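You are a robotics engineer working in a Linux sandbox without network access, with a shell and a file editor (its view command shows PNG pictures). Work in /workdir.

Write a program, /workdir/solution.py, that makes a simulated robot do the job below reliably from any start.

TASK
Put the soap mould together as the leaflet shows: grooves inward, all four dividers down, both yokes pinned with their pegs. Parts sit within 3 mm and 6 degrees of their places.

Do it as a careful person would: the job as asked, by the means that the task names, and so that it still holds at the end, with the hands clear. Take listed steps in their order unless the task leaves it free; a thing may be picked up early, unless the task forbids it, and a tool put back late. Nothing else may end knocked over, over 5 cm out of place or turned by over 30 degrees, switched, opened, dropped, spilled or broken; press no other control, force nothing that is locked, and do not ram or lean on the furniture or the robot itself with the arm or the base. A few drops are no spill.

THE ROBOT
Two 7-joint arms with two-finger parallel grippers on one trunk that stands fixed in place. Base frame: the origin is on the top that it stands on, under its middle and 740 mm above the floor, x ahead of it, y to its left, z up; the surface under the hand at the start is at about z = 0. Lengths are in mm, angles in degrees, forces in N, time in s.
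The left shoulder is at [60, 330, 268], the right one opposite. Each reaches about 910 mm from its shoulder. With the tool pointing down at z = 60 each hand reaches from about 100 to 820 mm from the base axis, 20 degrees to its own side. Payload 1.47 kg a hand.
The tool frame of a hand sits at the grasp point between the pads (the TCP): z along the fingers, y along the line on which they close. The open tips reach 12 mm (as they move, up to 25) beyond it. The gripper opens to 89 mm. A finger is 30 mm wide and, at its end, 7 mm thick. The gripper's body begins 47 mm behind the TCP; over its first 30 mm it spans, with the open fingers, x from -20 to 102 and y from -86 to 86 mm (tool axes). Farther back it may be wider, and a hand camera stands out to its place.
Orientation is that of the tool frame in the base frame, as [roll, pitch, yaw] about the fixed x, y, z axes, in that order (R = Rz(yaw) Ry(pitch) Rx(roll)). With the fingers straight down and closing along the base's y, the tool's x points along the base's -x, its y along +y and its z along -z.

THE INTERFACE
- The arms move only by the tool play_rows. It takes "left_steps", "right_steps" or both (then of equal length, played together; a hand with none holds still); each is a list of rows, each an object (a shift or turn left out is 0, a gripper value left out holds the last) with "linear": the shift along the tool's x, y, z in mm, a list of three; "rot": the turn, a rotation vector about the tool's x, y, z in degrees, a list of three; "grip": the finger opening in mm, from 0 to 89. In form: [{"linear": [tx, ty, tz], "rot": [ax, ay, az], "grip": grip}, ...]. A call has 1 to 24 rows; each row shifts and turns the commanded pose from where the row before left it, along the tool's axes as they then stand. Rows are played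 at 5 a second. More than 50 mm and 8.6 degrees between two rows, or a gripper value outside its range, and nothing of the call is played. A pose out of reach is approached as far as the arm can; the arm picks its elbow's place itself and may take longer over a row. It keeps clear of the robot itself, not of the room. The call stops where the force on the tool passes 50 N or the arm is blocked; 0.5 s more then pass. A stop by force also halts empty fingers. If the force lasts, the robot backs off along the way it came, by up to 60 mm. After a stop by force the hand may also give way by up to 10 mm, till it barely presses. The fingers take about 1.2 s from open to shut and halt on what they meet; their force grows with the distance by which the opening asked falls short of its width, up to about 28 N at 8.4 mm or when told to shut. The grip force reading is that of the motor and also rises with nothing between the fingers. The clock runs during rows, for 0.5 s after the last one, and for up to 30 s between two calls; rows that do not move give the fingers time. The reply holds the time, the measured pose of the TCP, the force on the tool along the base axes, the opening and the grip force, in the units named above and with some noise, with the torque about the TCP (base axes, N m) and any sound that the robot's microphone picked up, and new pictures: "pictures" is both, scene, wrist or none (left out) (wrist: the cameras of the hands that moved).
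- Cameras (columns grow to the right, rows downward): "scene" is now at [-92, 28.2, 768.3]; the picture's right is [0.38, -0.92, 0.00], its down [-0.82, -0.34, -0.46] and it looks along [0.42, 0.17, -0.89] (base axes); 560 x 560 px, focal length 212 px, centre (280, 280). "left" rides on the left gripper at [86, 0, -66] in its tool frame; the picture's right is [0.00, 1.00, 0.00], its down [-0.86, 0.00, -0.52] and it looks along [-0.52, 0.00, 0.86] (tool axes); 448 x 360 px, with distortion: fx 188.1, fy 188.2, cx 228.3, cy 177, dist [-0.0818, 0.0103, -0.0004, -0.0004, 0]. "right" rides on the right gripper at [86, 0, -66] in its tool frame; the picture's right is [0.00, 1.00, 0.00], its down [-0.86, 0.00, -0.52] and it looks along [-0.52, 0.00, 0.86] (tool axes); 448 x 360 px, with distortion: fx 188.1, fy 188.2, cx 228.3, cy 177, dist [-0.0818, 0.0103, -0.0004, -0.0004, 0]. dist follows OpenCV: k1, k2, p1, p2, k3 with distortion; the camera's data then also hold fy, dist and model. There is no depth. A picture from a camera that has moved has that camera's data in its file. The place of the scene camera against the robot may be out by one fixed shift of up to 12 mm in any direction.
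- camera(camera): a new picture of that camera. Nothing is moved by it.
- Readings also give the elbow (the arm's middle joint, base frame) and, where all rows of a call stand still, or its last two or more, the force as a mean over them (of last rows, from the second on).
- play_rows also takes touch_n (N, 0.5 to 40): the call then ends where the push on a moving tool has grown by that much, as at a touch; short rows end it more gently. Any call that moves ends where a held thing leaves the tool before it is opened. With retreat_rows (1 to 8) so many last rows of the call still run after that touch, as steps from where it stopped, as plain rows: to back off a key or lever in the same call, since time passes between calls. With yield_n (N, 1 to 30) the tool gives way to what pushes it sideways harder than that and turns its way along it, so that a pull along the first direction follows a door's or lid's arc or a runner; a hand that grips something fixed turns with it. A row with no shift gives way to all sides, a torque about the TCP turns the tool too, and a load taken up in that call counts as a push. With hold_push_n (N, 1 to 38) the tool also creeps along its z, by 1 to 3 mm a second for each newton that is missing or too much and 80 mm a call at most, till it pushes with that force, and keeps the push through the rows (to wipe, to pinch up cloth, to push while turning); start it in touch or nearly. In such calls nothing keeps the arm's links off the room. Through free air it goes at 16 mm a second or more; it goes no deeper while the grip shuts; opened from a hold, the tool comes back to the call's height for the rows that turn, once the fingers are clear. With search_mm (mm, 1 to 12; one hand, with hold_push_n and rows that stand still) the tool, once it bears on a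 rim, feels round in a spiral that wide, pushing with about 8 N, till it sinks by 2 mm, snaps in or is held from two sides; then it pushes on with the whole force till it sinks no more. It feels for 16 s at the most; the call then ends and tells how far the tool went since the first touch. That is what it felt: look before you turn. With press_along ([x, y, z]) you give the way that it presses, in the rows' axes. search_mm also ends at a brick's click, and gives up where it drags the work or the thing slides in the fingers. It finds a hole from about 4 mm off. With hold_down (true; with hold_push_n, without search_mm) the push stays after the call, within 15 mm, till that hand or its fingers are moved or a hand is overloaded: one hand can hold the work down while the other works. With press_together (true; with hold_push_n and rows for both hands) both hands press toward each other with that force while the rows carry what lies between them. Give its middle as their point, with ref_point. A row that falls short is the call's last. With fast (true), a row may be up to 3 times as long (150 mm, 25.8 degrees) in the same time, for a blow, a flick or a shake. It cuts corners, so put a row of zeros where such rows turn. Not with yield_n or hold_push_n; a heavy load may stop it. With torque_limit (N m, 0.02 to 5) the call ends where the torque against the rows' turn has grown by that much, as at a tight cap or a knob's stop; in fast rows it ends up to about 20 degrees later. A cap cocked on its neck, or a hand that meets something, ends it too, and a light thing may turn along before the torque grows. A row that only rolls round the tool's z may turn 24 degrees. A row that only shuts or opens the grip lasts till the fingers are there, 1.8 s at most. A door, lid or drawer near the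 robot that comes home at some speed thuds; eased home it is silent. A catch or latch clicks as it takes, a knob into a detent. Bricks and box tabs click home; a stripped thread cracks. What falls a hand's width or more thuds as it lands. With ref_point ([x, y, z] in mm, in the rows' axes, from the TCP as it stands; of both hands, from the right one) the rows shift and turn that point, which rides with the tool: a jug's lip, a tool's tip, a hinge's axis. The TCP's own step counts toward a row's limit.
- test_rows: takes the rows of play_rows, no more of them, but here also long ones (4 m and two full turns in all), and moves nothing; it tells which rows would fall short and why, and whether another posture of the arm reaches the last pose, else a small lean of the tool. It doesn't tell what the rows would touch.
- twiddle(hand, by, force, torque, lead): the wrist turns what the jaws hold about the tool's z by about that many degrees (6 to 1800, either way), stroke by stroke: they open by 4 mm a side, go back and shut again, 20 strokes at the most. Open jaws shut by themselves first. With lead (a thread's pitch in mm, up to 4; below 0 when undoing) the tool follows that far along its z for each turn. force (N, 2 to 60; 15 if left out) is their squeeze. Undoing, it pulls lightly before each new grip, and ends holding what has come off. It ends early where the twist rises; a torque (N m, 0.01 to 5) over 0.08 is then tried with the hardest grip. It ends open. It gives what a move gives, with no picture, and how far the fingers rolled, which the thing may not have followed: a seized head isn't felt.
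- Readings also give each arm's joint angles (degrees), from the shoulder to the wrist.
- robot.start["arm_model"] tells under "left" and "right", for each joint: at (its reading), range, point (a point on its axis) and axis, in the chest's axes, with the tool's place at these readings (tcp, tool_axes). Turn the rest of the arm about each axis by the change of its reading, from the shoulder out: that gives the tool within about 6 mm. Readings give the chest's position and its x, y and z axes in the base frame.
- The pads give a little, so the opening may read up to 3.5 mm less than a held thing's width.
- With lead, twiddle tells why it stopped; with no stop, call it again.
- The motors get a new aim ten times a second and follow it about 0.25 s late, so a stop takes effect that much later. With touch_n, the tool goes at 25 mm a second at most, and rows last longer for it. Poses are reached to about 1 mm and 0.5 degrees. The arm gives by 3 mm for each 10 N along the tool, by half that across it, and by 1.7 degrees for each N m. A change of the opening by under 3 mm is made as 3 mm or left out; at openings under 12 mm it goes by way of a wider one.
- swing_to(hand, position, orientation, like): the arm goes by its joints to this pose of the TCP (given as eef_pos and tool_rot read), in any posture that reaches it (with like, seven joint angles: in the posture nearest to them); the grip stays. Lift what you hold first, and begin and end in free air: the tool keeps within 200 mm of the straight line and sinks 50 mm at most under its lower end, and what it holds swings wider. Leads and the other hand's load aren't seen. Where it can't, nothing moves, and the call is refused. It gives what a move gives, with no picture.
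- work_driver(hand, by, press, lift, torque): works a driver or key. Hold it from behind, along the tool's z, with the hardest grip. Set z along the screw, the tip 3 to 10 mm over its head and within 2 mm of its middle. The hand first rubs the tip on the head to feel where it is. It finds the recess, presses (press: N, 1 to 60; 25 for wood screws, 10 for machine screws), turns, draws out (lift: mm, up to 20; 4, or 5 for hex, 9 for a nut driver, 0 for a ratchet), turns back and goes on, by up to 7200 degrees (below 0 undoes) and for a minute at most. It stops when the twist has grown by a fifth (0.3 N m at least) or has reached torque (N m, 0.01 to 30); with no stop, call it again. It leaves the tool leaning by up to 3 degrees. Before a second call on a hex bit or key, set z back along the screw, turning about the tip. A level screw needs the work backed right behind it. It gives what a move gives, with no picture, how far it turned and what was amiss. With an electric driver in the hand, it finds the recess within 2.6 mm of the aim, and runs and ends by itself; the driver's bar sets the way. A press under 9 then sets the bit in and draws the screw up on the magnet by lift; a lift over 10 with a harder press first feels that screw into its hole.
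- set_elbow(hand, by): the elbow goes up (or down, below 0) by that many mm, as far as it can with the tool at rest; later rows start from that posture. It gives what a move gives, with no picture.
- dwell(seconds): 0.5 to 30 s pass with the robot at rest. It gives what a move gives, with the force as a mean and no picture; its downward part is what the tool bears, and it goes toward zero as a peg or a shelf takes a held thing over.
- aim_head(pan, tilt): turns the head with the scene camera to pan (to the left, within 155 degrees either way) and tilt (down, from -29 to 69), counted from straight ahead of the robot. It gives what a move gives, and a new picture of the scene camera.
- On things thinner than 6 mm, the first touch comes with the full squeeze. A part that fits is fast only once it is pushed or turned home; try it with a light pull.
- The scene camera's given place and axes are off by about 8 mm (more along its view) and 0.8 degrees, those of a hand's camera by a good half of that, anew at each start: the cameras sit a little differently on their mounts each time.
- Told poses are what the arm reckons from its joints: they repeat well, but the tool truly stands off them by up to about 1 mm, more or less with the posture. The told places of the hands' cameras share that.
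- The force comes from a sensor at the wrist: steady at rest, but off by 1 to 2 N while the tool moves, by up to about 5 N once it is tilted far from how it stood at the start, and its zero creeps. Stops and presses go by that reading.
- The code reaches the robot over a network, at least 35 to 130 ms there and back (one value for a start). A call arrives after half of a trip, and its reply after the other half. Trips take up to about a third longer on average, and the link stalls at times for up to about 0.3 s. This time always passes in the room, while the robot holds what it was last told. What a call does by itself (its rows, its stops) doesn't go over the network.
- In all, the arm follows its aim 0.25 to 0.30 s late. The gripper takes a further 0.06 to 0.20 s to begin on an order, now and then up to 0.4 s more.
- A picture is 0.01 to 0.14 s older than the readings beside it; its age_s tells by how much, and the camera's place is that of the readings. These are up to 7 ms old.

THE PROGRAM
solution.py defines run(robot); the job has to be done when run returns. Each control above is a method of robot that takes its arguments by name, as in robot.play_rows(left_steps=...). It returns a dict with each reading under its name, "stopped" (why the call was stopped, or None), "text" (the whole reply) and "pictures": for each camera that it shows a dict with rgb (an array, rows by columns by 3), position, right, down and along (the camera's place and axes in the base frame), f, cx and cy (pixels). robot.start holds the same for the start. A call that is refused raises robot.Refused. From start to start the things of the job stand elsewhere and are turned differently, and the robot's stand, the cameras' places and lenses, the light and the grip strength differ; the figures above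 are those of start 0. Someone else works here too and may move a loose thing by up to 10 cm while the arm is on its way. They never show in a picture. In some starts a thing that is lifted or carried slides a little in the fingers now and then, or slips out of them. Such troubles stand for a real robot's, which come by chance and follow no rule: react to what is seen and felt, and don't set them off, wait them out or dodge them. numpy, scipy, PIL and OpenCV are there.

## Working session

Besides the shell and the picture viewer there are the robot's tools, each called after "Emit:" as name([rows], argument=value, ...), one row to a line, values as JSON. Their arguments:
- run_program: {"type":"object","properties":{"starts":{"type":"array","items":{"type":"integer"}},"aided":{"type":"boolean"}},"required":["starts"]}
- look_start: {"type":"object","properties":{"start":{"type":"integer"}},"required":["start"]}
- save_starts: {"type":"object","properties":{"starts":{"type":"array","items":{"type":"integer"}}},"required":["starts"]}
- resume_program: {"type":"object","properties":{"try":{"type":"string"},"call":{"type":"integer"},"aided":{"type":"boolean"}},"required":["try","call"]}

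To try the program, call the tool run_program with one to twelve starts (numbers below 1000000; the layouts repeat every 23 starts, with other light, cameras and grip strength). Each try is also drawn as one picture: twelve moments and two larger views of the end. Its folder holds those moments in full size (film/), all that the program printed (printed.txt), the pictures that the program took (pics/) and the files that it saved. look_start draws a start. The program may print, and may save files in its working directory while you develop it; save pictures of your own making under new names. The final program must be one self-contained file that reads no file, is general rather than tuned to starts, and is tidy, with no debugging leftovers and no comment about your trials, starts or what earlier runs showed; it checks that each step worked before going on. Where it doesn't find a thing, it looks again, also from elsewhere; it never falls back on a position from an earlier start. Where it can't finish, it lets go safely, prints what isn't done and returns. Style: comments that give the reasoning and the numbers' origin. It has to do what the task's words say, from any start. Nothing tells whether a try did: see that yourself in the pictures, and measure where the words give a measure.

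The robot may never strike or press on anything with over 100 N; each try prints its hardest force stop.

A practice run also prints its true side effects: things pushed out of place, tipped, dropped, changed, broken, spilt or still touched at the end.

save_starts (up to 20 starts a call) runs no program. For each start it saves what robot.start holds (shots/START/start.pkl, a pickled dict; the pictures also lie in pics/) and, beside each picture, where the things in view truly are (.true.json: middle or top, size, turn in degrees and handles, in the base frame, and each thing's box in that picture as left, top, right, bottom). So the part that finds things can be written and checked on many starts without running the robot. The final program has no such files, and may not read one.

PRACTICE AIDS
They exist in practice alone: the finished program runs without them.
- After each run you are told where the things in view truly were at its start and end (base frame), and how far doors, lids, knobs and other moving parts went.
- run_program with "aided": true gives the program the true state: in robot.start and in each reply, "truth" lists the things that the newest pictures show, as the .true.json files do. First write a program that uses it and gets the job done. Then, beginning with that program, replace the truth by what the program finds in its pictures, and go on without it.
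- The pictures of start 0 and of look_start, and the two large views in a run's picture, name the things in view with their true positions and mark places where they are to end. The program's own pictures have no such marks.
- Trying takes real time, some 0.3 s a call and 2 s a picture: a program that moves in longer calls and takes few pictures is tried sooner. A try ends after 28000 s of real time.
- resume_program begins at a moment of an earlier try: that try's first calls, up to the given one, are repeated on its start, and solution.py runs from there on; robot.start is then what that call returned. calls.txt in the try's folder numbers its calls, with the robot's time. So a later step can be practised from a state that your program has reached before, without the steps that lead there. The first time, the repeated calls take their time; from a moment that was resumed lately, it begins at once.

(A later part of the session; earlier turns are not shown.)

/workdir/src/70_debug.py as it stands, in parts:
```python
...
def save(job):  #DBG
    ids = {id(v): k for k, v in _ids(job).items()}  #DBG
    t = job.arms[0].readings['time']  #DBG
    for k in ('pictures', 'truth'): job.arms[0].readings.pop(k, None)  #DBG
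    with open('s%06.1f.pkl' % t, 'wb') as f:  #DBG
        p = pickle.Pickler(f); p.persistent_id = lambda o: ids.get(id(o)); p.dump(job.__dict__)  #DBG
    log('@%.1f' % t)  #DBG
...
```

```bash
cd /workdir; cat src/65_plan.py src/70_debug.py
```

```text
# ---------------------------------------------------------------- the job
# What to do next: its cost with all that has to follow, the arm, the tool pose that it turns on, and the deed.
Step = collections.namedtuple('Step', 'cost arm goal do')
NO_STEP = Step(np.inf, None, None, None)
# What the detours cost, in units of strain: standing a part up anew, passing it to the other hand,
# and merely laying it where there is more room.
STAND, PASS, LAY = 20, 30, 60
TIPPY = DIVIDER, PEG                            # these would hardly stay up by themselves


def cheaper(*steps):
    return min(steps, key=lambda step: step.cost)


class Job(Handling):
    def survey(self):
        """Find the table's extent and every part, and calibrate the hand cameras on them."""
        views = self.first_views()
        self.map_room(views)
        for arm in self.arms:
            # Look out toward the table's end on this side, and back from near the arm's foot.
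            end = self.room.high[1] if arm.side > 0 else self.room.low[1]
            for xy in ((330, arm.side * 170), (250, arm.side * max(abs(end) - 220, 380))):
                views += self.look_at(xy, views)
        self.map_room(views)
        dividers = [Body(DIVIDER, slot, IN_HOLDER, self.holder) for slot in SLOTS]
        # The big things come first: they calibrate the cameras, and hide look-alikes of the small ones.
        for things in ([self.base, self.holder], [Body(s, shift(-999), ON_TABLE) for s in (SIDE, SIDE, YOKE, YOKE)],
                       [Body(s, shift(-999), ON_TABLE) for s in (END, END, PEG, PEG)]):
            for body in things:
                self.bodies += family(body, dividers)
                if not self.find(body, views):
                    raise Trouble(f'the {body.shape.name} is not to be found')
            fit(views, self.bodies, self.furniture, (3, 2, 2), calibrate=True)
        self.map_room(views)
        log('room', self.room.low, self.room.high, [a.camera.error for a in self.arms])  #DBG

    def recover(self, body):
        """Look for a lost thing from all sides."""
        shape, near, views = body.shape, body.middle[:2], []
        for _ in range(4):
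            views += self.look_at(near, views, CLOSE_HEIGHT)
        # A part may also be in its place or stuck at any height in it, and a divider back in its slot.
        homes = [(place, IN_MOULD[shape], self.base) for place in self.vacant(shape)]
        homes += [(slot, IN_HOLDER, self.holder) for slot in SLOTS if shape is DIVIDER]
        guesses = [body.T]
        for T, _, parent in homes:
            if norm((parent.T @ T)[:2, 3] - near) < 30:
                stuck = [shift(z=z) for z in np.arange(0, ENTRY[shape], 3)] if parent is self.base else IN_SLOT
                guesses += [parent.T @ T @ way for way in stuck]
        if not self.find(body, views, guesses, near, self.leads.get(body, ())):
            raise Trouble(f'the {shape.name} is not to be found')
        self.just_found.add(body)
        if shape in STEPS:
            self.leads.setdefault(body, []).append(body.middle)
        # Whatever has moved the base or holder, or spoilt its picture, may have upset what it carries.
        if self.showing(body):
            self.inspect(views, body, self.showing(body))
        for (T, play, parent), twin in itertools.product(homes, twins(shape)):
            if body.parent is None and apart(shape, parent.T @ T @ twin, body.T) < 3.5:
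                body.put(T, play, parent)

    def insertion(self, arm, shape, grasp):
        best = NO_STEP
        for place, twin in itertools.product(self.vacant(shape), twins(shape)) if grasp.seats else ():
            goal = self.base.T @ place @ twin @ grasp.T
            if goal[2, 2] < 0:
                cost = self.strain(arm, goal, grasp.opening, rise=ENTRY[shape] + 30)
                best = cheaper(best, Step(cost, arm, goal, functools.partial(self.insert, arm, place, twin)))
        return best

    def passing(self, giver, part, held):
        """The best way to hand a part to the other arm, which then has to be able to put it in."""
        taker, best, options = self.other(giver), NO_STEP, []
        for grasp in seating_grasps(part.shape):
            cost = grasp.cost + self.insertion(taker, part.shape, grasp).cost if grasp.cost < 10 else np.inf
            gap = hands_apart(held, grasp) if cost < np.inf else 0
            if gap > 5:
                options.append((cost + 15 * np.exp(-gap / 8), grasp))
        for first, grasp in sorted(options, key=lambda o: o[0])[:4]:
            for T in meetings(held, grasp, giver.side):
                bulk = apply(T, skin(part.shape.bounds))
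                cramped = bulk[:, 2].min() < 135 or any(b.distance(bulk).min() < 25 for b in self.furniture)
                if best.cost < first + 2 or cramped:
                    continue
                cost = first + self.strain(giver, T @ held.T, held.opening, part, 0) / 2
                for back in (0, 2 * HOVER):
                    if cost < best.cost:
                        cost += self.strain(taker, T @ grasp.T @ shift(z=-back), grasp.opening, part, 0) / 4
                if cost < best.cost:
                    (a, r), (b, s) = (arm.limbs(arm.posture(T @ g.T)) for arm, g in ((giver, held), (taker, grasp)))
                    if (cdist(a, b) - r[:, None] - s).min() > 30:
                        best = Step(cost, giver, T @ held.T, functools.partial(self.hand_over, giver, grasp, T))
        return best

    def setting(self, arm, part, held, rests, then):
        """The best place to set a part down in one of these rests; `then` gives the cost of going on from there."""
        options, best, things = [], NO_STEP, [b for b in self.resting if b is not part and b.parent is None]
        spots = lattice((170, -440), (460, 441), 40).reshape(-1, 2)
        # Best is half the arm's reach, and the table's middle, where the other arm gets at it too.
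        remote = ((norm(spots - arm.shoulder[:2]) - 380) / 130) ** 2 + np.abs(spots[:, 1]) / 150
        for rest, yaw in itertools.product(rests, range(0, 360, 30)):
            T = spin(z=yaw) @ rest
            T = shift(*-apply(T, part.shape.bounds.mean(0))[:2]) @ T
            # The hand has to come from above, leaning by 50 degrees at most.
            if (T @ held.T)[2, 2] < -0.64:
                outline = np.unique(np.round(apply(T, skin(part.shape.bounds, 35))[:, :2]), axis=0)
                space = self.space((spots[:, None] + outline).reshape(-1, 2), things).reshape(len(spots), -1).min(1)
                cost = 15 * np.exp(-space / 25) + remote
                options += [(c, shift(*xy) @ T) for c, xy, s in zip(cost, spots, space) if s > 15]
        for cost, T in sorted(options, key=lambda o: o[0])[:120]:
            if cost + 3 < best.cost:
                # The finger tips may well meet the table a moment before the part does.
                cost += self.strain(arm, shift(z=4) @ T @ held.T, held.opening, part)
            if cost + 3 < best.cost:
                best = cheaper(best, Step(cost + then(T), arm, T @ held.T, functools.partial(self.put_down, arm, T)))
        return best

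    def laying(self, arm, part, held):
        return self.setting(arm, part, held, all_rests(part.shape), lambda T: 0)

    def onward(self, arm, part, held, limit):
        """The best thing to do with a part that is held like this; detours dearer than the limit are left out."""
        shape = part.shape

        def taken_anew(T):
            return min((g.cost + self.strain(a, T @ g.T, g.opening, part) + self.insertion(a, shape, g).cost
                        for g in [g for g in seating_grasps(shape) if (T @ g.T)[2, 2] < 0][:6] for a in self.arms))

        detours = ((STAND + 25 * (shape in TIPPY), lambda: self.setting(arm, part, held, shape.rests[:1], taken_anew)),
                   (PASS + 20 * arm.misses * (arm.load is part), lambda: self.passing(arm, part, held)),
                   (LAY, lambda: self.laying(arm, part, held)))
        best = self.insertion(arm, shape, held)
        for price, detour in sorted(detours, key=lambda d: d[0]):
            if price + 3 < min(limit, best.cost):
                step = detour()
                best = cheaper(best, step._replace(cost=step.cost + price))
        return best

    def pick(self, parts, grasps, limit):
        """The best choice of part, arm and grasp, counting all that has to follow."""
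        best = NO_STEP._replace(cost=limit)
        options = [(grasp, part, arm) for part in parts for grasp in grasps(part) for arm in self.arms]
        for grasp, part, arm in sorted(options, key=lambda o: (not o[0].seats, o[0].cost)):
            goal, cost = part.world() @ grasp.T, grasp.cost
            cost += 8 * ramp(abs(goal[2, 1]), 0.55, STEEPEST)
            if cost < best.cost and goal[2, 2] < -0.6 and abs(goal[2, 1]) < STEEPEST:
                cost += self.strain(arm, goal, grasp.opening, part)
                then = self.onward(arm, part, grasp, best.cost - cost) if cost < best.cost else NO_STEP
                deed = functools.partial(self.take, arm, part, grasp, [then.goal])
                best = cheaper(best, Step(cost + then.cost, arm, goal, deed))
        return best

    def dragging(self, part):
        """The best way to draw a part that can't be taken out to where there is more room."""
        near, best = neighbours(part, self.resting), NO_STEP
        points = apply(part.world(), np.concatenate([skin(b, 6) for b in part.shape.hull]))
        gap = lambda step: min([3] + [b.distance(points + step).min() for b in near])
        # It may graze what it touches now, but push nothing.
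        steps = [apply(spin(z=way), (50, 0, 0)) for way in range(0, 360, 15)]
        steps = [step for step in steps if all(gap(step * k / 5) > gap(0) - 1 for k in range(1, 6))]
        steps.sort(key=lambda step: -self.space((points + step)[:, :2], near).min())
        for step, along, heading, lean in itertools.product(steps[:3], (0, -0.3, 0.3), range(0, 360, 30), (0, -30, 30)):
            spot = (part.middle + along * part.shape.size[0] * part.world()[:3, 0])[:2]
            # The tips are 30 mm wide, so leaning they come down on a corner.
            top = points[norm(points[:, :2] - spot) < 17, 2].max(initial=0)
            corner = (15 * np.sign(lean), 0, tip_reach(0))
            goal = pose((*spot, top), (0, 0, heading)) @ spin(y=180 - lean) @ inv(pose(corner))
            ends = goal, shift(*step) @ goal
            for arm in self.arms if all(room_for(apply(T, hand_skin(0)), near) for T in ends) else ():
                cost = sum(self.strain(arm, T, 0, part) for T in ends) + abs(lean) / 10 + 10 * abs(along)
                best = cheaper(best, Step(cost, arm, goal, functools.partial(self.drag, arm, part, goal, step)))
        return best

    def plan(self, shape):
        self.strains.clear()
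        for arm in self.arms:
            if arm.load:
                # A miss may have turned the part in the fingers, so it is taken anew;
                # but what would hardly stay up by itself gets a second try first.
                tries = 2 if shape in TIPPY else 1
                held = arm.grasp._replace(T=inv(arm.load.in_hand), seats=arm.grasp.seats and arm.misses < tries)
                # A part of an earlier step that has come out of its place goes first.
                due = arm.load.shape is shape
                return self.onward(arm, arm.load, held, np.inf) if due else self.laying(arm, arm.load, held)
        parts = self.loose(shape)
        # A part that has fallen, or is caught in the mould, may be in the way of the others, so it goes first.
        fallen = [part for part in parts if abs(part.world()[2, 2]) < 0.95 or part.middle[2] > shape.size[2] / 2 + 6]

        def seating(part):
            near = neighbours(part, self.resting)
            return [g for g in seating_grasps(shape)
                    if room_for(apply(part.world() @ g.T, jaws_skin(g.width, g.opening)), near)]

        any_way = lambda part: seating(part) + lifting_grasps(part, self.resting)
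        for group, grasps, limit in ((fallen, any_way, LAY), (parts, seating, STAND), (parts, any_way, np.inf)):
            step = self.pick(group, grasps, limit)
            if step.do:
                return step
        return cheaper(*map(self.dragging, parts))

    def assemble(self):
        """Go on, one deed at a time, from however things stand. With no mishap it takes 25 of them."""
        setbacks = collections.Counter()        # for each number of places still vacant
        doubted = set()                         # what the final look has already sent for a closer one
        for _ in range(90):
            save(self)  #DBG
            lost = [b for b in self.bodies if b.lost]
            due = [shape for shape in STEPS if self.vacant(shape)]
            if lost:
                self.recover(lost[0])
            elif due:
                clock = time.time()  #DBG
                step = self.plan(due[0])
                log('plan', due[0].name, float(step.cost), step.do and (step.arm.name, step.do.func.__name__, step.goal[:3, 3], step.goal[:3, 2], yaw_of(step.goal)), '%.0fs' % (time.time() - clock))  #DBG
                if not step.do:
                    # What was lost may have been mistaken for a look-alike in some corner.
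                    unsure = [part for part in self.loose(due[0]) if len(self.leads.get(part, ())) in (1, 2)]
                    if not unsure:
                        raise Trouble(f'no arm can get at the {due[0].name}')
                    unsure[0].lost = True
                    continue
                try:
                    step.do()
                except Trouble as trouble:
                    log('TROUBLE', trouble)  #DBG
                    left = sum(len(self.vacant(shape)) for shape in due)
                    setbacks[left] += 1
                    if setbacks[left] > 12:
                        raise
                    print(f'Trying again: {trouble}.')
                    step.arm.grudges.append(step.goal)
                self.just_found.clear()
            else:
                views = []
                for x in END_X:
                    views += self.look_at(apply(self.base.T, (x / 2, 0, 0))[:2], views, CLOSE_HEIGHT)
                self.inspect(views, self.base, [b for b in self.showing(self.base) if b not in doubted])
                if all(b in doubted for b in self.bodies if b.lost):
                    return
                doubted.update(b for b in self.bodies if b.lost)
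        raise Trouble('too many tries have failed')

    def give_up(self):
        """Put down what is held, where there is room or else right where it is, and take the hands away."""
        self.strains.clear()
        for arm in self.arms:
            with contextlib.suppress(Trouble):
                if arm.load:
                    step = self.laying(arm, arm.load, arm.grasp._replace(T=inv(arm.load.in_hand)))
                    step.do and step.do()
            with contextlib.suppress(Trouble):
                if arm.load:
                    arm.lift(-arm.aim[2, 3], 5, touch_n=4)
                    self.let_go(arm)
            arm.lift(max(0, CARRY_HEIGHT - arm.aim[2, 3]))


def run(robot):
    job = Job(robot)
    try:
        restore(job) or (  #DBG
        job.survey()
        )  #DBG
        job.assemble()
        print('The mould is put together.')
    except (Trouble, robot.Refused) as trouble:
        log('GIVE UP', trouble)  #DBG
        job.give_up()
        missing = [f'{len(job.vacant(shape))} x {shape.name}' for shape in STEPS if job.vacant(shape)]
        print(f'Not finished: {trouble}. Not in place: {", ".join(missing) or "nothing that could be seen"}.')
    finally:  #DBG
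        dump()  #DBG


import pickle, time  #DBG
np.set_printoptions(precision=2, suppress=True, linewidth=200)  #DBG
KEPT = []; VERBOSE = False  #DBG
def log(*a):  #DBG
    open('log.txt', 'a').write(' '.join('%.2f' % x if isinstance(x, float) else str(x) for x in a) + '\n')  #DBG
def keep(view, traces):  #DBG
    im = cv2.resize((255 * (view.rgb / 255.) ** .7).astype(np.uint8), None, fx=2, fy=2, interpolation=cv2.INTER_CUBIC)  #DBG
    for e in traces:  #DBG
        r, q = e.residual()  #DBG
        for p, sp, rr, w in zip(view.pixels(q), e.span, r, e.weight):  #DBG
            c = (0, 200, 255) if w < .1 else (0, 255, 0) if abs(rr) < .7 else (255, 0, 0)  #DBG
            a, b = (((p + k * sp + .5) * 2 - .5) * 16 for k in (-.12, .12))  #DBG
            cv2.line(im, tuple(a.astype(int).tolist()), tuple(b.astype(int).tolist()), c, 1, cv2.LINE_AA, 4)  #DBG
    KEPT.append(0)  #DBG
    cv2.imwrite('k%03d.jpg' % len(KEPT), im[:, :, ::-1]); return 'k%03d' % len(KEPT)  #DBG
LOOKS = []  #DBG
_look = Arm.look  #DBG
def look(self):  #DBG
    t = self.readings['time']; v = _look(self); p = dict(self.readings['pictures'][self.name], tool=v.tool)  #DBG
    LOOKS.append((p, self.name, self.opening, self.camera.error.copy(), self.camera.table_hue.copy(), self.readings.get('truth'), t))  #DBG
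    return v  #DBG
Arm.look = look  #DBG
def dump():  #DBG
    pickle.dump(LOOKS, open('looks.pkl', 'wb'))  #DBG
RESUME = None  #DBG
def _ids(job):  #DBG
    d = {k: v for k, v in globals().items() if isinstance(v, (Shape, type))}  #DBG
    d.update(robot=job.arms[0].robot, ON_TABLE=ON_TABLE)  #DBG
    return d  #DBG
def save(job):  #DBG
    ids = {id(v): k for k, v in _ids(job).items()}  #DBG
    t = job.arms[0].readings['time']  #DBG
    for k in ('pictures', 'truth'): job.arms[0].readings.pop(k, None)  #DBG
    with open('s%06.1f.pkl' % t, 'wb') as f:  #DBG
        p = pickle.Pickler(f); p.persistent_id = lambda o: ids.get(id(o)); p.dump(job.__dict__)  #DBG
    log('@%.1f' % t)  #DBG
def restore(job):  #DBG
    if not RESUME: return False  #DBG
    start = dict(job.arms[0].readings)  #DBG
    p = pickle.Unpickler(open(RESUME, 'rb')); p.persistent_load = _ids(job).get; job.__dict__.update(p.load())  #DBG
    job.arms[0].readings.update(start); job.just_found = job.just_found if isinstance(job.just_found, set) else set()  #DBG
    return True  #DBG
```

```bash
cd /workdir; cat src/40_arm.py; cat dev/resume.sh; ls runs | tail -8; ls runs/060*/; cat runs/060*/log.txt | tail -60
```

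```text
# ---------------------------------------------------------------- the arms
class Trouble(Exception):
    """A step did not work out; the text says how."""


def upright(at, heading):
    """The tool pointing down at a point, its camera looking along the heading."""
    return pose(at, (0, 0, heading)) @ spin(y=180)


def above(T, by):
    """A tool pose raised along the pads' plane, as steeply as that allows."""
    return shift(*by * frame((0, 0, 0), T[:3, 1], (0, 0, 1))[:3, 2]) @ T


class Arm:
    def __init__(self, robot, name, readings):
        self.robot, self.name, self.readings = robot, name, readings
        self.side = 1 if name == 'left' else -1
        model = readings['arm_model'][name]
        self.points = np.array(model['point']) + readings['chest position']
        self.axes, self.zero, self.limits = (np.array(model[k]) for k in ('axis', 'at', 'range'))
        self.tool = pose(np.add(model['tcp'], readings['chest position']),
                         turn_of(np.transpose(model['tool_axes'])))
        self.shoulder = self.points[1]
        self.camera = Camera()
        self.aim = self.pose                    # rows add up from the commanded pose
        self.load = self.grasp = None           # the body in the fingers, and how it was taken
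        self.misses = 0                         # how often that has failed to go into its place
        self.berths = []                        # postures to wait in while the other arm works
        self.grudges = []                       # tool poses that did not work out

    @property
    def pose(self):
        T = pose(self.readings[self.name + '_eef_pos'])
        T[:3, :3] = Rotation.from_euler('xyz', self.readings[self.name + '_tool_rot'], True).as_matrix()
        return T

    @property
    def force(self):
        return np.array(self.readings[self.name + '_ft_force'])

    @property
    def opening(self):
        return self.readings[self.name + '_gripper_width']

    @property
    def joints(self):
        return np.array(self.readings[self.name + '_joint angles'])

    def chain(self, joints):
        """The tool's pose, and the joints' points and axes, at these joint angles."""
        T, points, axes = np.eye(4), [], []
        for point, axis, change in zip(self.points, self.axes, joints - self.zero):
            points.append(apply(T, point))
            axes.append(T[:3, :3] @ axis)
            link = pose(turn=axis * change)
            link[:3, 3] = point - link[:3, :3] @ point
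            T = T @ link
        return T @ self.tool, np.array(points), np.array(axes)

    def rough_posture(self, T):
        """Joint angles from the triangle of upper arm and forearm, as if the tool pointed straight down."""
        x, y, z = apply(T, (0, 0, -WRIST[1])) - self.shoulder
        azimuth = np.degrees(np.arctan2(y, x))
        wrist = np.array([np.hypot(x, y) - WRIST[0], z])
        a, b = norm(UPPER_ARM), norm(FOREARM)
        d = np.clip(norm(wrist), 100, a + b - 10)
        lean = lambda v: np.degrees(np.arctan2(*v))
        opposite = lambda p, q, r: np.degrees(np.arccos((p * p + q * q - r * r) / (2 * p * q)))
        j2 = lean(wrist) - opposite(a, d, b) - lean(UPPER_ARM)
        j4 = 180 - opposite(a, b, d) + lean(UPPER_ARM) - lean(FOREARM)
        j7 = self.side * wrap(yaw_of(T) - azimuth)
        return np.array([-self.side * azimuth, j2, 0, j4, 0, 180 - j2 - j4, j7])

    def posture(self, T, like=None):
        """Joint angles for a pose, with the elbow straight up or as in `like`; None if it is out of reach."""
        joints = self.rough_posture(T) if like is None else like
        # Newton's method; a degree counts as much as 5 mm.
        scale = np.repeat((1, 5), 3)
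        for _ in range(15):
            here, points, axes = self.chain(joints)
            error = offset(T, here) * scale
            if norm(error) < 0.5:
                joints = wrap(joints)
                # The arm is straight with the fourth joint at 23 degrees, and steers badly near that.
                return joints if self.leeway(joints).min() > 1 and joints[3] > 40 else None
            J = (np.c_[np.radians(np.cross(axes, here[:3, 3] - points)), axes] * scale).T
            J[:, 2] = 0
            step = J.T @ np.linalg.solve(J @ J.T + 0.01 * np.eye(6), error)
            joints = joints + step * min(1, 30 / np.abs(step).max())
        return None

    def leeway(self, joints):
        return np.minimum(joints - self.limits[:, 0], self.limits[:, 1] - joints)

    def limbs(self, joints):
        """The arm as balls, from the wrist to the shoulder: centres and radii."""
        tool, points, axes = self.chain(joints)
        shoulder, elbow, wrist = points[[1, 3, 5]]
        # The forearm leaves the elbow at its outer side and bends round to its own axis, 78 mm off the elbow's.
        bend, outward = wrist + axes[4] * (axes[4] @ (elbow - wrist)), self.side * 75 * axes[3]
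        knots = [apply(tool, (0, 0, -170)), apply(tool, (0, 0, -WRIST[1])), wrist, 0.7 * bend + 0.3 * wrist,
                 bend + outward, elbow + outward, elbow, shoulder]
        steps = np.r_[0, 0.5, 1, 1.5, np.linspace(2, 3, 5), 3.5, 4, 5, np.linspace(6, 7, 7)]
        centres = np.transpose([np.interp(steps, range(8), k) for k in np.transpose(knots)])
        # The shoulder's housing stands out at the inner side.
        housing = shoulder - self.side * 60 * axes[1] + np.outer((0, 0.3), elbow - shoulder)
        return np.r_[centres, housing], np.r_[np.interp(steps, range(8), (45, 48, 55, 58, 58, 62, 72, 72)), 73, 73]

    def note(self, reply):
        """Take in a reply. Returns why the call was stopped, if it was."""
        self.readings.update(reply)
        stopped = reply['stopped']
        short = norm(offset(self.pose, self.aim))
        if stopped or short > 6:
            if not stopped or 'blocked' in stopped: log('  short', self.name, float(short), stopped, self.joints, reply['text'].split('time:')[0][:300])  #DBG
            self.aim = self.pose
        stopped = stopped or (short > 10 and 'it fell short of its aim')
        # The pads give by 3.5 mm at most, so any narrower opening has nothing in it.
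        if self.load and self.opening < self.grasp.width - 3.6:
            part = self.unload()
            part.lost = True
            raise Trouble(f'the {part.shape.name} has slipped out of the fingers')
        return stopped

    def unload(self):
        """Count the held part as standing where it is now, and return it."""
        part, self.load = self.load, None
        part.put(self.pose @ part.in_hand, ON_TABLE)
        return part

    def swing(self, joints):
        """Go to a posture by the joints, which also undoes any drift of the elbow and of the aim."""
        T = self.chain(joints)[0]
        angles = Rotation.from_matrix(T[:3, :3]).as_euler('xyz', True)
        try:
            reply = self.robot.swing_to(hand=self.name, position=T[:3, 3].tolist(),
                                        orientation=angles.tolist(), like=joints.tolist())
        except self.robot.Refused as refused:
            log('REFUSED', self.name, self.joints, joints, refused)  #DBG
            # A swing wants more room than rows do; 2.5 degrees of a joint make a row of 40 mm at most.
            way = np.linspace(self.joints, joints, int(np.abs(joints - self.joints).max() / 2.5) + 2)
            return self.follow([self.chain(j)[0] for j in way[1:]], 45)
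        self.aim = T
        return self.note(reply)

    def go(self, way, goal=None):
        """Rise straight to the first posture, swing through the others, and come down straight to the goal."""
        top = self.chain(way[0])[0]
        stopped = norm(offset(top, self.aim)) > 3 and self.move(top)
        for a, b in zip(way, way[1:]):
            # A swing keeps near its chord, so a wide one is made in pieces.
            for joints in np.linspace(a, b, int(np.abs(b - a)[:6].max() / 70) + 2)[1:]:
                stopped = stopped or self.swing(joints)
        if not stopped and goal is not None and norm(offset(goal, self.aim)) > 0.1:
            stopped = self.move(goal, 20)
        if stopped:
            raise Trouble(f'the {self.name} arm was stopped on its way: {stopped}')

    def play(self, poses, grip=None, **options):
        """Play one row for each pose. Returns why the call was stopped, if it was."""
        for first in range(0, len(poses), 24):
            rows = []
            for T in poses[first:first + 24]:
                step = inv(self.aim) @ T
                rows.append({'linear': step[:3, 3].tolist(), 'rot': turn_of(step).tolist()})
                self.aim = T
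            if grip is not None:
                rows[0]['grip'] = float(grip)
            stopped = self.note(self.robot.play_rows(**{self.name + '_steps': rows}, **options))
            if stopped:
                return stopped
        return None

    def follow(self, stops, step=30.0, turn=6.0, **options):
        """Go straight from pose to pose, in rows of at most this many mm and degrees."""
        poses = []
        for start, end in zip([self.aim, *stops], stops):
            way = offset(end, start)
            count = max(1, int(np.ceil(max(norm(way[:3]) / step, norm(way[3:]) / turn))))
            poses += [moved(start, way * k / count) for k in range(1, count + 1)]
        return self.play(poses, **options)

    def move(self, T, step=30.0, **options):
        return self.follow([T], step, **options)

    def lift(self, by, step=30.0, **options):
        return self.move(shift(z=by) @ self.aim, step, **options)

    def back(self, by, step=30.0):
        """Draw the fingers out along the way that they point."""
        return self.move(self.aim @ shift(z=-by), step)

    def grip(self, opening):
        self.note(self.robot.play_rows(**{self.name + '_steps': [{'grip': float(opening)}]}))

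    def look(self):
        """A picture, placed by the tool's reading, since it is by those readings that the hand is steered."""
        self.readings.update(self.robot.camera(camera=self.name))
        return View(self.readings['pictures'][self.name], self.camera, self.pose, self.opening)
#!/bin/bash
# resume.sh run time : build a solution that resumes at a saved state; prints the call number
cd /workdir; cat src/*.py > solution.py
f=$(printf "/workdir/runs/%s/s%06.1f.pkl" $1 $2); echo "RESUME = '$f'" >> solution.py
[ -n "$3" ] && cat $3 >> solution.py
awk -v t=$2 '$2+0<=t+0.25{c=$0} END{print c}' runs/$1/calls.txt; ls $f
python dev/lint.py
058_start418
058_start419
058_start420
058_start421
058_start422
058_start423
059_start416
060_start416
calls.txt
film
film.png
k001.jpg
k002.jpg
log.txt
looks.pkl
pics
printed.txt
s0174.4.pkl
s0250.3.pkl
s0286.8.pkl
s0330.0.pkl
s0379.1.pkl
s0403.3.pkl
solution.py
find divider holder 0.62 [ 425.81 -225.25   -1.29] -99.67 [-0. -0.  1.] 12
  marks [  4.96  -3.81   0.28 -10.1 ]
find grooved side 0.80 [ 175.81 -307.62   -0.41] -79.92 [-0.  0.  1.] 12
  marks [13.74 -1.45  2.91 -8.19]
find grooved side 0.77 [248.97 365.86   0.53] 95.62 [ 0. -0.  1.] 12
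find yoke 0.93 [448.88 242.28   0.49] 147.33 [ 0. -0.  1.] 12
find yoke 0.87 [290.86 549.02   0.61] -12.70 [0. 0. 1.] 12
  marks [2.43 0.   0.   2.43]
find end block 0.90 [391.17 131.66   0.11] 149.59 [-0. -0.  1.] 12
  marks [1.2 0.  0.  1.2]
find end block 0.66 [ 35.97 216.45   0.12] -79.51 [-0. -0.  1.] 12
find peg 0.74 [ 268.87 -469.11    0.  ] -119.61 [0. 0. 1.] 12
find peg 0.59 [ 195.25 -491.04    0.  ] 59.74 [0. 0. 1.] 12
footing leaflet 0.79 [634. -78.] -5.00
footing pot 0.71 [628. 492.] 0.00
room [ -74. -702.] [766. 738.] [array([-1.88,  1.36,  5.7 ,  0.49, -0.17,  0.43]), array([ 4.69, -2.07, -5.88, -0.43, -0.15, -0.11])]
truth mould base [239.0, 12.0, 10.0] -89.00 0
truth grooved side [284.0, 12.0, 44.0] -89.00 0
truth end block [36.0, 216.0, 28.0] -170.00 0
truth blue yoke [449.0, 241.0, 15.0] 57.00 0
truth locking peg [195.0, -492.0, 25.0] -68.00 0
truth grooved side [150.0, -251.0, 31.0] -75.00 41
truth end block [391.0, 131.0, 28.0] 59.00 0
truth blue yoke [291.0, 548.0, 15.0] 77.00 0
truth locking peg [269.0, -470.0, 25.0] 171.00 0
truth divider [442.0, -122.0, 42.0] -100.00 0
truth divider [434.0, -171.0, 42.0] -100.00 0
truth divider [426.0, -220.0, 42.0] -100.00 0
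truth divider [417.0, -270.0, 42.0] -100.00 0
truth divider holder [425.0, -225.0, 9.0] -100.00 0
lost grooved side [ 175.76 -307.83  102.55]
vacant [1, 2, 4, 2, 2]
@174.4
  marks [ -0.16 -13.36   0.   -10.68]
find grooved side 0.55 [ 173.5  -246.58    0.92] -75.24 [0.02 0.91 0.42] 4
  marks [ -0.23 -20.23   0.   -15.69]
find grooved side 0.54 [ 173.18 -247.26    0.38] -75.29 [0.01 0.9  0.45] 6
@250.3
plan grooved side 57.18 ('right', 'take', array([ 140.94, -196.1 ,   37.1 ]), array([-0.43, -0.11, -0.9 ]), np.float64(-75.66903987063752)) 6s
  marks [ 0.   -6.92  0.   -7.39]
check grooved side 0.63 [-5.16 13.25  0.41  0.02  0.02  0.59]
TROUBLE the grooved side does not show where it was
@286.8
  marks [  0.17 -14.92   0.    -9.24]
find grooved side 0.53 [ 173.17 -244.09    5.96] -74.77 [0.02 0.86 0.5 ] 4
  marks [  0.44 -21.78   0.   -15.27]
find grooved side 0.47 [ 172.66 -244.25    6.72] -74.91 [0.01 0.83 0.56] 6
@330.0
plan grooved side 43.54 ('right', 'take', array([ 143.67, -192.43,   43.92]), array([-0.54, -0.14, -0.83]), np.float64(104.8961662869909)) 15s
  marks [ 0.   -7.52  0.   -7.19]
check grooved side 0.76 [ 0.58  0.58 -0.11 -0.02 -0.01  0.54]
   k001
feel None [-2.89 -0.69 -5.46  0.02 -0.34 -0.04] 4.99
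grip 67.60 [0.  2.3 0.6] [-0.39 -0.39 -0.46 -0.03 -0.15 -0.04]
@379.1
plan grooved side 32.29 ('right', 'hand_over', array([372.1 ,  69.94, 276.68]), array([ 0.17,  0.67, -0.72]), np.float64(-13.95531654964784)) 3s
over 0.38 [ 2.77  0.24  0.04 -0.44  0.   -0.16] None k002
  marks [2.58 0.   0.   1.71]
TROUBLE the grooved side was not handed over: stopped in row 11 (left hand): the force on the tool changed by as much as was asked; the commanded pose now lies on the row's line, as far along as the tool got
@403.3
```

```bash
cd /workdir; python -c "
from PIL import Image
a=Image.open('runs/060_start416/k001.jpg');b=Image.open('runs/060_start416/k002.jpg')
c=Image.new('RGB',(a.width*2,a.height));c.paste(a,(0,0));c.paste(b,(a.width,0));c.save('dev/a.png')"; cat src/30_fit.py
```

```text
# ---------------------------------------------------------------- pictures
class Camera:
    """What has been learnt about how a camera truly sits on its mount."""

    def __init__(self):
        self.error = np.zeros(6)                # shift and turn, in the camera's own axes
        self.table_hue = np.zeros(2)


class View:
    """A picture, the pose it was taken from, and the hand in it."""

    def __init__(self, picture, camera, tool, opening):
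        self.camera, self.tool, self.opening = camera, tool, opening
        self.rgb = picture['rgb'].astype(np.float32)
        self.focal = np.array([picture['f'], picture['fy']])
        self.centre = np.array([picture['cx'], picture['cy']]) - 0.5   # told from the pixels' corner
        self.dist = picture['dist']
        self.slack = np.zeros(6)                # how far the arm stood off its told pose

    @property
    def eye(self):
        error = self.camera.error + self.slack
        return self.tool @ HAND_CAMERA @ pose(error[:3], error[3:])

    @property
    def true_tool(self):
        return self.eye @ inv(HAND_CAMERA @ pose(self.camera.error[:3], self.camera.error[3:]))

    def as_told(self, T):
        """What the arm's readings would be with the tool truly at a pose near this one."""
        return self.tool @ inv(self.true_tool) @ T

    def pixels(self, q):
        """Where points, given in the camera's axes, show in the picture."""
        k1, k2, p1, p2 = self.dist[:4]
        depth = np.maximum(q[..., 2], 1e-3)
        x, y = np.clip(q[..., 0] / depth, -4, 4), np.clip(q[..., 1] / depth, -4, 4)
        r2 = x * x + y * y
        d = 1 + k1 * r2 + k2 * r2 * r2
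        u = x * d + 2 * p1 * x * y + p2 * (r2 + 2 * x * x)
        v = y * d + 2 * p2 * x * y + p1 * (r2 + 2 * y * y)
        return np.stack([u, v], -1) * self.focal + self.centre

    def inside(self, uv, margin=3):
        h, w = self.rgb.shape[:2]
        return ((uv > margin) & (uv < (w - 1 - margin, h - 1 - margin))).all(-1)

    def shows(self, points):
        """The points' pixels, and which of them are in the picture and not behind the hand."""
        q = apply(inv(self.eye), points)
        uv = self.pixels(q)
        ok = self.inside(uv) & (q[..., 2] > 15)
        return uv, ok & (sample(self.hand_mask, uv) == 0)

    def outline(self, T, boxes, grow):
        """The pixels that the boxes cover."""
        mask = np.zeros(self.rgb.shape[:2], np.uint8)
        blend = np.linspace(0, 1, 7)[:, None, None, None]
        for b in boxes:
            q = apply(inv(self.eye) @ T, corners(b))
            q = (q[:, None] * blend + q * (1 - blend)).reshape(-1, 3)
            q = q[q[:, 2] > 0.4 * norm(q[:, :2])]
            if len(q) > 2:
                cv2.fillConvexPoly(mask, cv2.convexHull(np.rint(self.pixels(q)).astype(np.int32)), 255)
        return cv2.dilate(mask, np.ones((2 * grow + 1, 2 * grow + 1), np.uint8))

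    def hand_mask(self):
        return self.outline(self.tool, gripper_boxes(self.opening), 4)

    def hue(self):
        """Red against green and green against blue, which shade leaves much the same."""
        log = np.log(cv2.GaussianBlur(self.rgb, (0, 0), 1.0) + 3)
        return log[..., :2] - log[..., 1:]

    def colours(self):
        """How much each pixel looks like each material, judged against the table's hue."""
        a, b = np.moveaxis(self.hue - self.camera.table_hue, -1, 0).astype(np.float32)
        # Shade and gloss draw each wood out into a slanting band of hues; the limits run between the bands.
        red = ramp(a - 0.42 * b, 0.05, 0.10)
        table = ramp(np.abs(a - 0.3 * b), 0.06, 0.03) * ramp(np.abs(b - 0.05), 0.2, 0.13)
        return {'red': red,
                'ochre': ramp(a - 0.27 * b, 0.025, 0.055) * ramp(b, 0.0, 0.07) * (1 - red),
                'green': ramp(-a, 0.10, 0.18) * ramp(b - a, 0.0, 0.08),
                'steel': 0.4 + 0.6 * ramp(-a, 0.03, 0.08),   # grey, or whatever it mirrors
                'blue': ramp(-b, 0.36, 0.48),
                'table': table, 'other': 1 - table}

    def blockers(self):
        fat = gripper_boxes(self.opening) + np.array([[-1.2], [1.2]])
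        return [(self.tool, fat)]


def ramp(value, zero, one):
    return np.clip((value - zero) / (one - zero), 0, 1)


def sample(image, uv):
    flat = uv.reshape(-1, 2).astype(np.float32)
    count = len(flat)
    flat = np.pad(flat, ((0, 1024 - count % 1024), (0, 0))).reshape(-1, 1024, 2)
    out = cv2.remap(image, flat, None, cv2.INTER_LINEAR, borderMode=cv2.BORDER_REPLICATE)
    return out.reshape(-1, *image.shape[2:])[:count].reshape(*uv.shape[:-1], *image.shape[2:])


def hidden(eye, points, blockers):
    """Which points lie behind one of the boxes, as seen from the eye."""
    out = np.zeros(len(points), bool)
    for T, boxes in blockers:
        back = inv(T)
        start = apply(back, eye)
        ray = (apply(back, points) - start)[:, None] + 1e-9
        # The boxes are shrunk a little so that they do not hide their own edges.
        t0, t1 = (boxes[:, 0] + 0.05 - start) / ray, (boxes[:, 1] - 0.05 - start) / ray
        enter, leave = np.minimum(t0, t1).max(-1), np.maximum(t0, t1).min(-1)
        out |= ((enter < leave) & (enter < 1) & (enter > 0)).any(-1)
    return out


# ---------------------------------------------------------------- fitting shapes to pictures
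class Body:
    """A thing with a pose: on the table (no parent), on another body, or in a hand.

    In a hand, its parent is its pose in the tool frame when the fingers shut.
    """

    def __init__(self, shape, T, sigma, parent=None):
        self.shape = shape
        self.lost = False                       # whether it has to be looked for anew
        self.put(T, sigma, parent)

    def put(self, T, sigma, parent=None):
        """Expect it at T, to within sigma (three shifts, three turns), in its parent's axes."""
        self.T, self.expected, self.sigma, self.parent = T, T, np.array(sigma, float), parent

    def frame(self, view=None):
        if self.parent is None:
            return np.eye(4)
        return view.true_tool @ self.parent if self.held else self.parent.world(view)

    def world(self, view=None):
        return self.frame(view) @ self.T

    def distance(self, points):
        return self.shape.distance(apply(inv(self.world()), points))

    @property
    def middle(self):
        return apply(self.world(), self.shape.bounds.mean(0))

    @property
    def held(self):
        return isinstance(self.parent, np.ndarray)

    @property
    def in_hand(self):
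        return self.parent @ self.T

    @property
    def root(self):
        return self.parent.root if isinstance(self.parent, Body) else self


class Edges:
    """Points on a body's edges that a view shows, and where the picture has those edges."""

    def __init__(self, view, body, blockers, step=7.0):
        self.view, self.body = view, body
        T = body.world(view)
        to_camera = inv(view.eye) @ T
        ends = body.shape.edges_from(inv(to_camera)[:3, 3])
        lengths = norm(ends[:, 1] - ends[:, 0])
        # Cut the edges into pieces of about `step` pixels at their nearest.
        nearest = np.maximum(norm(apply(to_camera, ends.mean(1))) - lengths / 4, 50)
        counts = np.ceil(lengths * view.focal[0] / nearest / step).astype(int)
        edge = np.repeat(np.arange(len(ends)), counts)
        along = np.concatenate([(np.arange(n) + 0.5) / n for n in counts])
        run = (ends[:, 1] - ends[:, 0])[edge]
        points = ends[edge, 0] + run * along[:, None]
        piece = run / counts[edge, None]
        uv = view.pixels(apply(to_camera, points))
        span = (view.pixels(apply(to_camera, points + piece / 2)) - uv) * 2
        keep = view.inside(uv) & (apply(to_camera, points)[:, 2] > 15) & (norm(span) > 0.8)
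        keep[keep] = ~hidden(view.eye[:3, 3], apply(T, points[keep]), blockers)
        self.points, self.uv, self.span, self.edge = points[keep], uv[keep], span[keep], edge[keep]
        self.along = along[keep]
        self.length = norm(self.span)
        self.normal = self.span[:, ::-1] * (1, -1) / self.length[:, None]

    def gaps(self, others):
        """Pixels from each point to the next edge beside it."""
        uv, normal, length = (np.concatenate([getattr(e, k) for e in others])
                              for k in ('uv', 'normal', 'length'))
        own = np.concatenate([e.edge if e is self else -np.ones(len(e.edge)) for e in others])
        tangent = self.span / self.length[:, None]
        across = np.abs(self.normal @ uv.T - (self.normal * self.uv).sum(1)[:, None])
        along = np.abs(tangent @ uv.T - (tangent * self.uv).sum(1)[:, None])
        beside = ((along < length / 2 + 0.2) & (np.abs(self.normal @ normal.T) > 0.8)
                  & (self.edge[:, None] != own))
        return np.where(beside, across, 99).min(1, initial=99)

    def measure(self, reach, others):
        """Look up to `reach` pixels to both sides for the clearest change of colour."""
        steps = np.arange(-2 * reach - 3, 2 * reach + 3.5) / 2
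        uv = (self.uv[:, None, None] + self.normal[:, None, None] * steps[:, None, None]
              + self.span[:, None, None] * np.linspace(-0.35, 0.35, 5)[:, None])
        profile = sample(self.view.rgb, uv).mean(2)
        level = profile.mean((1, 2))[:, None] + 25
        change = profile[:, 3:] + profile[:, 2:-1] - profile[:, 1:-2] - profile[:, :-3]
        steps = steps[:-3] + 0.75
        # Shadows change the brightness only, so a change of hue counts for more.
        hue = profile.mean(1, keepdims=True) + 1
        hue /= norm(hue)[..., None]
        bright = (change * hue).sum(-1)
        strength = np.sqrt(bright ** 2 + 4 * norm(change - bright[..., None] * hue) ** 2) / level
        mid = strength[:, 1:-1]
        peaks = np.where((mid >= strength[:, :-2]) & (mid >= strength[:, 2:]), mid, 0)
        rank = np.minimum(peaks, 0.4 + peaks / 10) * np.exp(-(steps[1:-1] / reach) ** 2)
        rows, best = np.arange(len(rank)), rank.argmax(1)
        a, b, c = (strength[rows, best + k] for k in range(3))
        self.found = steps[best + 1] + np.clip((a - c) / (a - 2 * b + c - 1e-9), -1, 1) / 4
        self.peaks, self.strength = peaks, peaks[rows, best]
        # Edges under 3 pixels apart blur into each other; faint ones drown in the grain.
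        self.apart = np.clip((self.gaps(others) - 1.5) / 2, 0.03, 1)
        self.weight = (self.apart * np.clip(self.length / 6, 0, 1)
                       * np.clip((self.strength - 0.08) / 0.3, 0, 1))

    def residual(self):
        q = apply(inv(self.view.eye) @ self.body.world(self.view), self.points)
        return ((self.view.pixels(q) - self.uv) * self.normal).sum(1) - self.found, q


def trace(view, bodies, scenery, reach):
    blockers = view.blockers() + [(b.world(view), b.shape.boxes) for b in {*bodies, *scenery}]
    traces = [e for e in (Edges(view, b, blockers) for b in bodies) if len(e.uv)]
    for e in traces:
        e.measure(reach, traces)
    return traces


def fit(views, shown, scenery=(), reaches=(4, 3, 2, 2), calibrate=False, only=None):
    """Move the bodies till their edges lie on the pictures' edges (robust Gauss-Newton).

    With `calibrate` the cameras' mounts are fitted too; with `only`, nothing moves but that body
    and what it carries. Returns the edges as last measured.
    """
    bodies = [only] if only else shown
    cameras = list({v.camera: 0 for v in views}) if calibrate else []
    loose = [] if only else views
    sigma = np.concatenate([b.sigma for b in bodies] + [CAMERA_MOUNT for _ in cameras]
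                           + [ARM_SLACK for _ in loose])
    slots = {key: 6 * k + np.arange(6) for k, key in enumerate([*bodies, *cameras, *loose])}
    traces = []
    for reach in reaches:
        traces = [e for view in views for e in trace(view, shown, scenery, reach)]
        for cut in (1.5 * reach, reach, 0.6 * reach):
            state = np.concatenate([offset(b.T, b.expected) for b in bodies]
                                   + [c.error for c in cameras] + [v.slack for v in loose])
            H, g = np.diag(sigma ** -2.0), state / sigma ** 2
            for e in traces:
                r, q = e.residual()
                columns, J = jacobian(e, q, slots)
                w = e.weight * np.clip(1 - (r / cut) ** 2, 0, 1) ** 2 / EDGE_NOISE ** 2
                H[np.ix_(columns, columns)] += J.T @ (J * w[:, None])
                g[columns] += J.T @ (r * w)
            step = -np.linalg.solve(H, g)
            for b in bodies:
                b.T = moved(b.T, step[slots[b]])
            for c in cameras:
                c.error = c.error + step[slots[c]]
            for v in loose:
                v.slack = v.slack + step[slots[v]]
    spread = np.sqrt(np.diag(np.linalg.inv(H)))
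    for key in [*bodies, *cameras]:
        key.spread = spread[slots[key]]
    return traces


def jacobian(e, q, slots):
    """How the edge points' residuals change with the unknowns that they depend on."""
    view = e.view
    here = view.pixels(q)
    slope = np.stack([((view.pixels(q + d) - here) * e.normal).sum(1) / 0.01
                      for d in np.eye(3) * 0.01], 1)
    blocks, body, eye = {}, e.body, inv(view.eye)
    while isinstance(body, Body):
        frame = eye @ body.frame(view)
        arm = q - apply(frame, body.T[:3, 3])
        blocks[body] = np.c_[slope @ frame[:3, :3], np.radians(np.cross(arm, slope)) @ frame[:3, :3]]
        body = body.parent
    blocks[view.camera] = -np.c_[slope, np.radians(np.cross(q, slope))]
    if body is None:
        blocks[view] = blocks[view.camera]
    keys = [k for k in blocks if k in slots]
    return np.concatenate([slots[k] for k in keys]), np.hstack([blocks[k] for k in keys])


def leverage(traces, body):
    """The body's three loosest ways, how they move each edge point, and the say that each point has.

    Long edges tell nothing of how far along them a thing lies, so the few short ones count for more.
    """
    ways = np.argsort(body.sigma)[3:]
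    J = np.concatenate([jacobian(e, e.residual()[1], {body: np.arange(6)})[1][:, ways] for e in traces])
    weight = np.concatenate([e.apart * np.minimum(e.length, 6) for e in traces])
    # A way that moves less than some 30 pixels of edge by 3 pixels is left to the expectation.
    known = J.T @ (J * weight[:, None]) + np.diag(270 / body.sigma[ways] ** 2)
    return ways, J, weight * (J @ np.linalg.inv(known) * J).sum(1) / 6 + weight / (2 * weight.sum() + 20)


def sweep(views, body, shown, scenery, reach=14):
    """Try a grid of poses in the body's three loosest ways; returns the one at which most edges match.

    The fine fit only finds the nearest edge, which may be the wrong one of several side by side.
    """
    traces = [e for view in views for e in trace(view, shown, scenery, reach)]
    if not traces:
        return body.T
    ways, J, say = leverage(traces, body)
    peaks = np.concatenate([ramp(e.peaks, 0.08, 0.4) for e in traces])
    peaks = np.pad(cv2.dilate(peaks, np.ones((1, 3), np.uint8)), ((0, 0), (1, 1)))
    peaks = cv2.GaussianBlur(peaks, (5, 1), 0.8)
    rows = np.searchsorted(np.cumsum(say), (np.arange(400) + 0.5) / 400 * say.sum())
    # About one pixel from step to step, out to one and a half sigma.
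    spans = 1.5 * body.sigma[ways]
    counts = np.clip(spans * np.percentile(np.abs(J[rows]), 90, axis=0), 1, 12).astype(int)
    steps = np.array(list(itertools.product(*(np.linspace(-s, s, 2 * n + 1) for s, n in zip(spans, counts)))))
    columns = np.clip(np.rint(2 * steps @ J[rows].T + (peaks.shape[1] - 1) / 2), 0, peaks.shape[1] - 1)
    score = peaks[rows, columns.astype(int)].mean(1)
    step = np.zeros(6)
    step[ways] = steps[np.argmax(score - 0.03 * norm(steps / spans))]
    return moved(body.T, step)


def hits(e):
    """From 0 to 1 for each point: whether the picture has an edge right there."""
    return ramp(e.strength, 0.08, 0.25) * ramp(np.abs(e.residual()[0]), 1.0, 0.5)


def agreement(traces, unseen=0.0):
    """The share of the edges' length along which the pictures do have an edge; `unseen` if none shows."""
    weights = [e.apart * np.minimum(e.length, 6) for e in traces]
    return (sum(w @ hits(e) for w, e in zip(weights, traces)) + 10 * unseen) / (sum(w.sum() for w in weights) + 10)


def track(views, body, shown, scenery, starts, allowed=lambda T: True):
    """Fit a body from several starts; a later one has to match clearly better than an earlier one.

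    Returns how well the edges that place the body match, from 0 to 1.
    """
    best = -1.0, body.T
    for body.T in starts:
        traces = fit(views, shown, scenery, (3, 2), only=body)
        match = leverage(traces, body)[2] @ np.concatenate([hits(e) for e in traces]) if traces else 0.0
        if match > best[0] + 0.04 and allowed(body.T):
            best = match, body.T
    match, body.T = best
    return match
```

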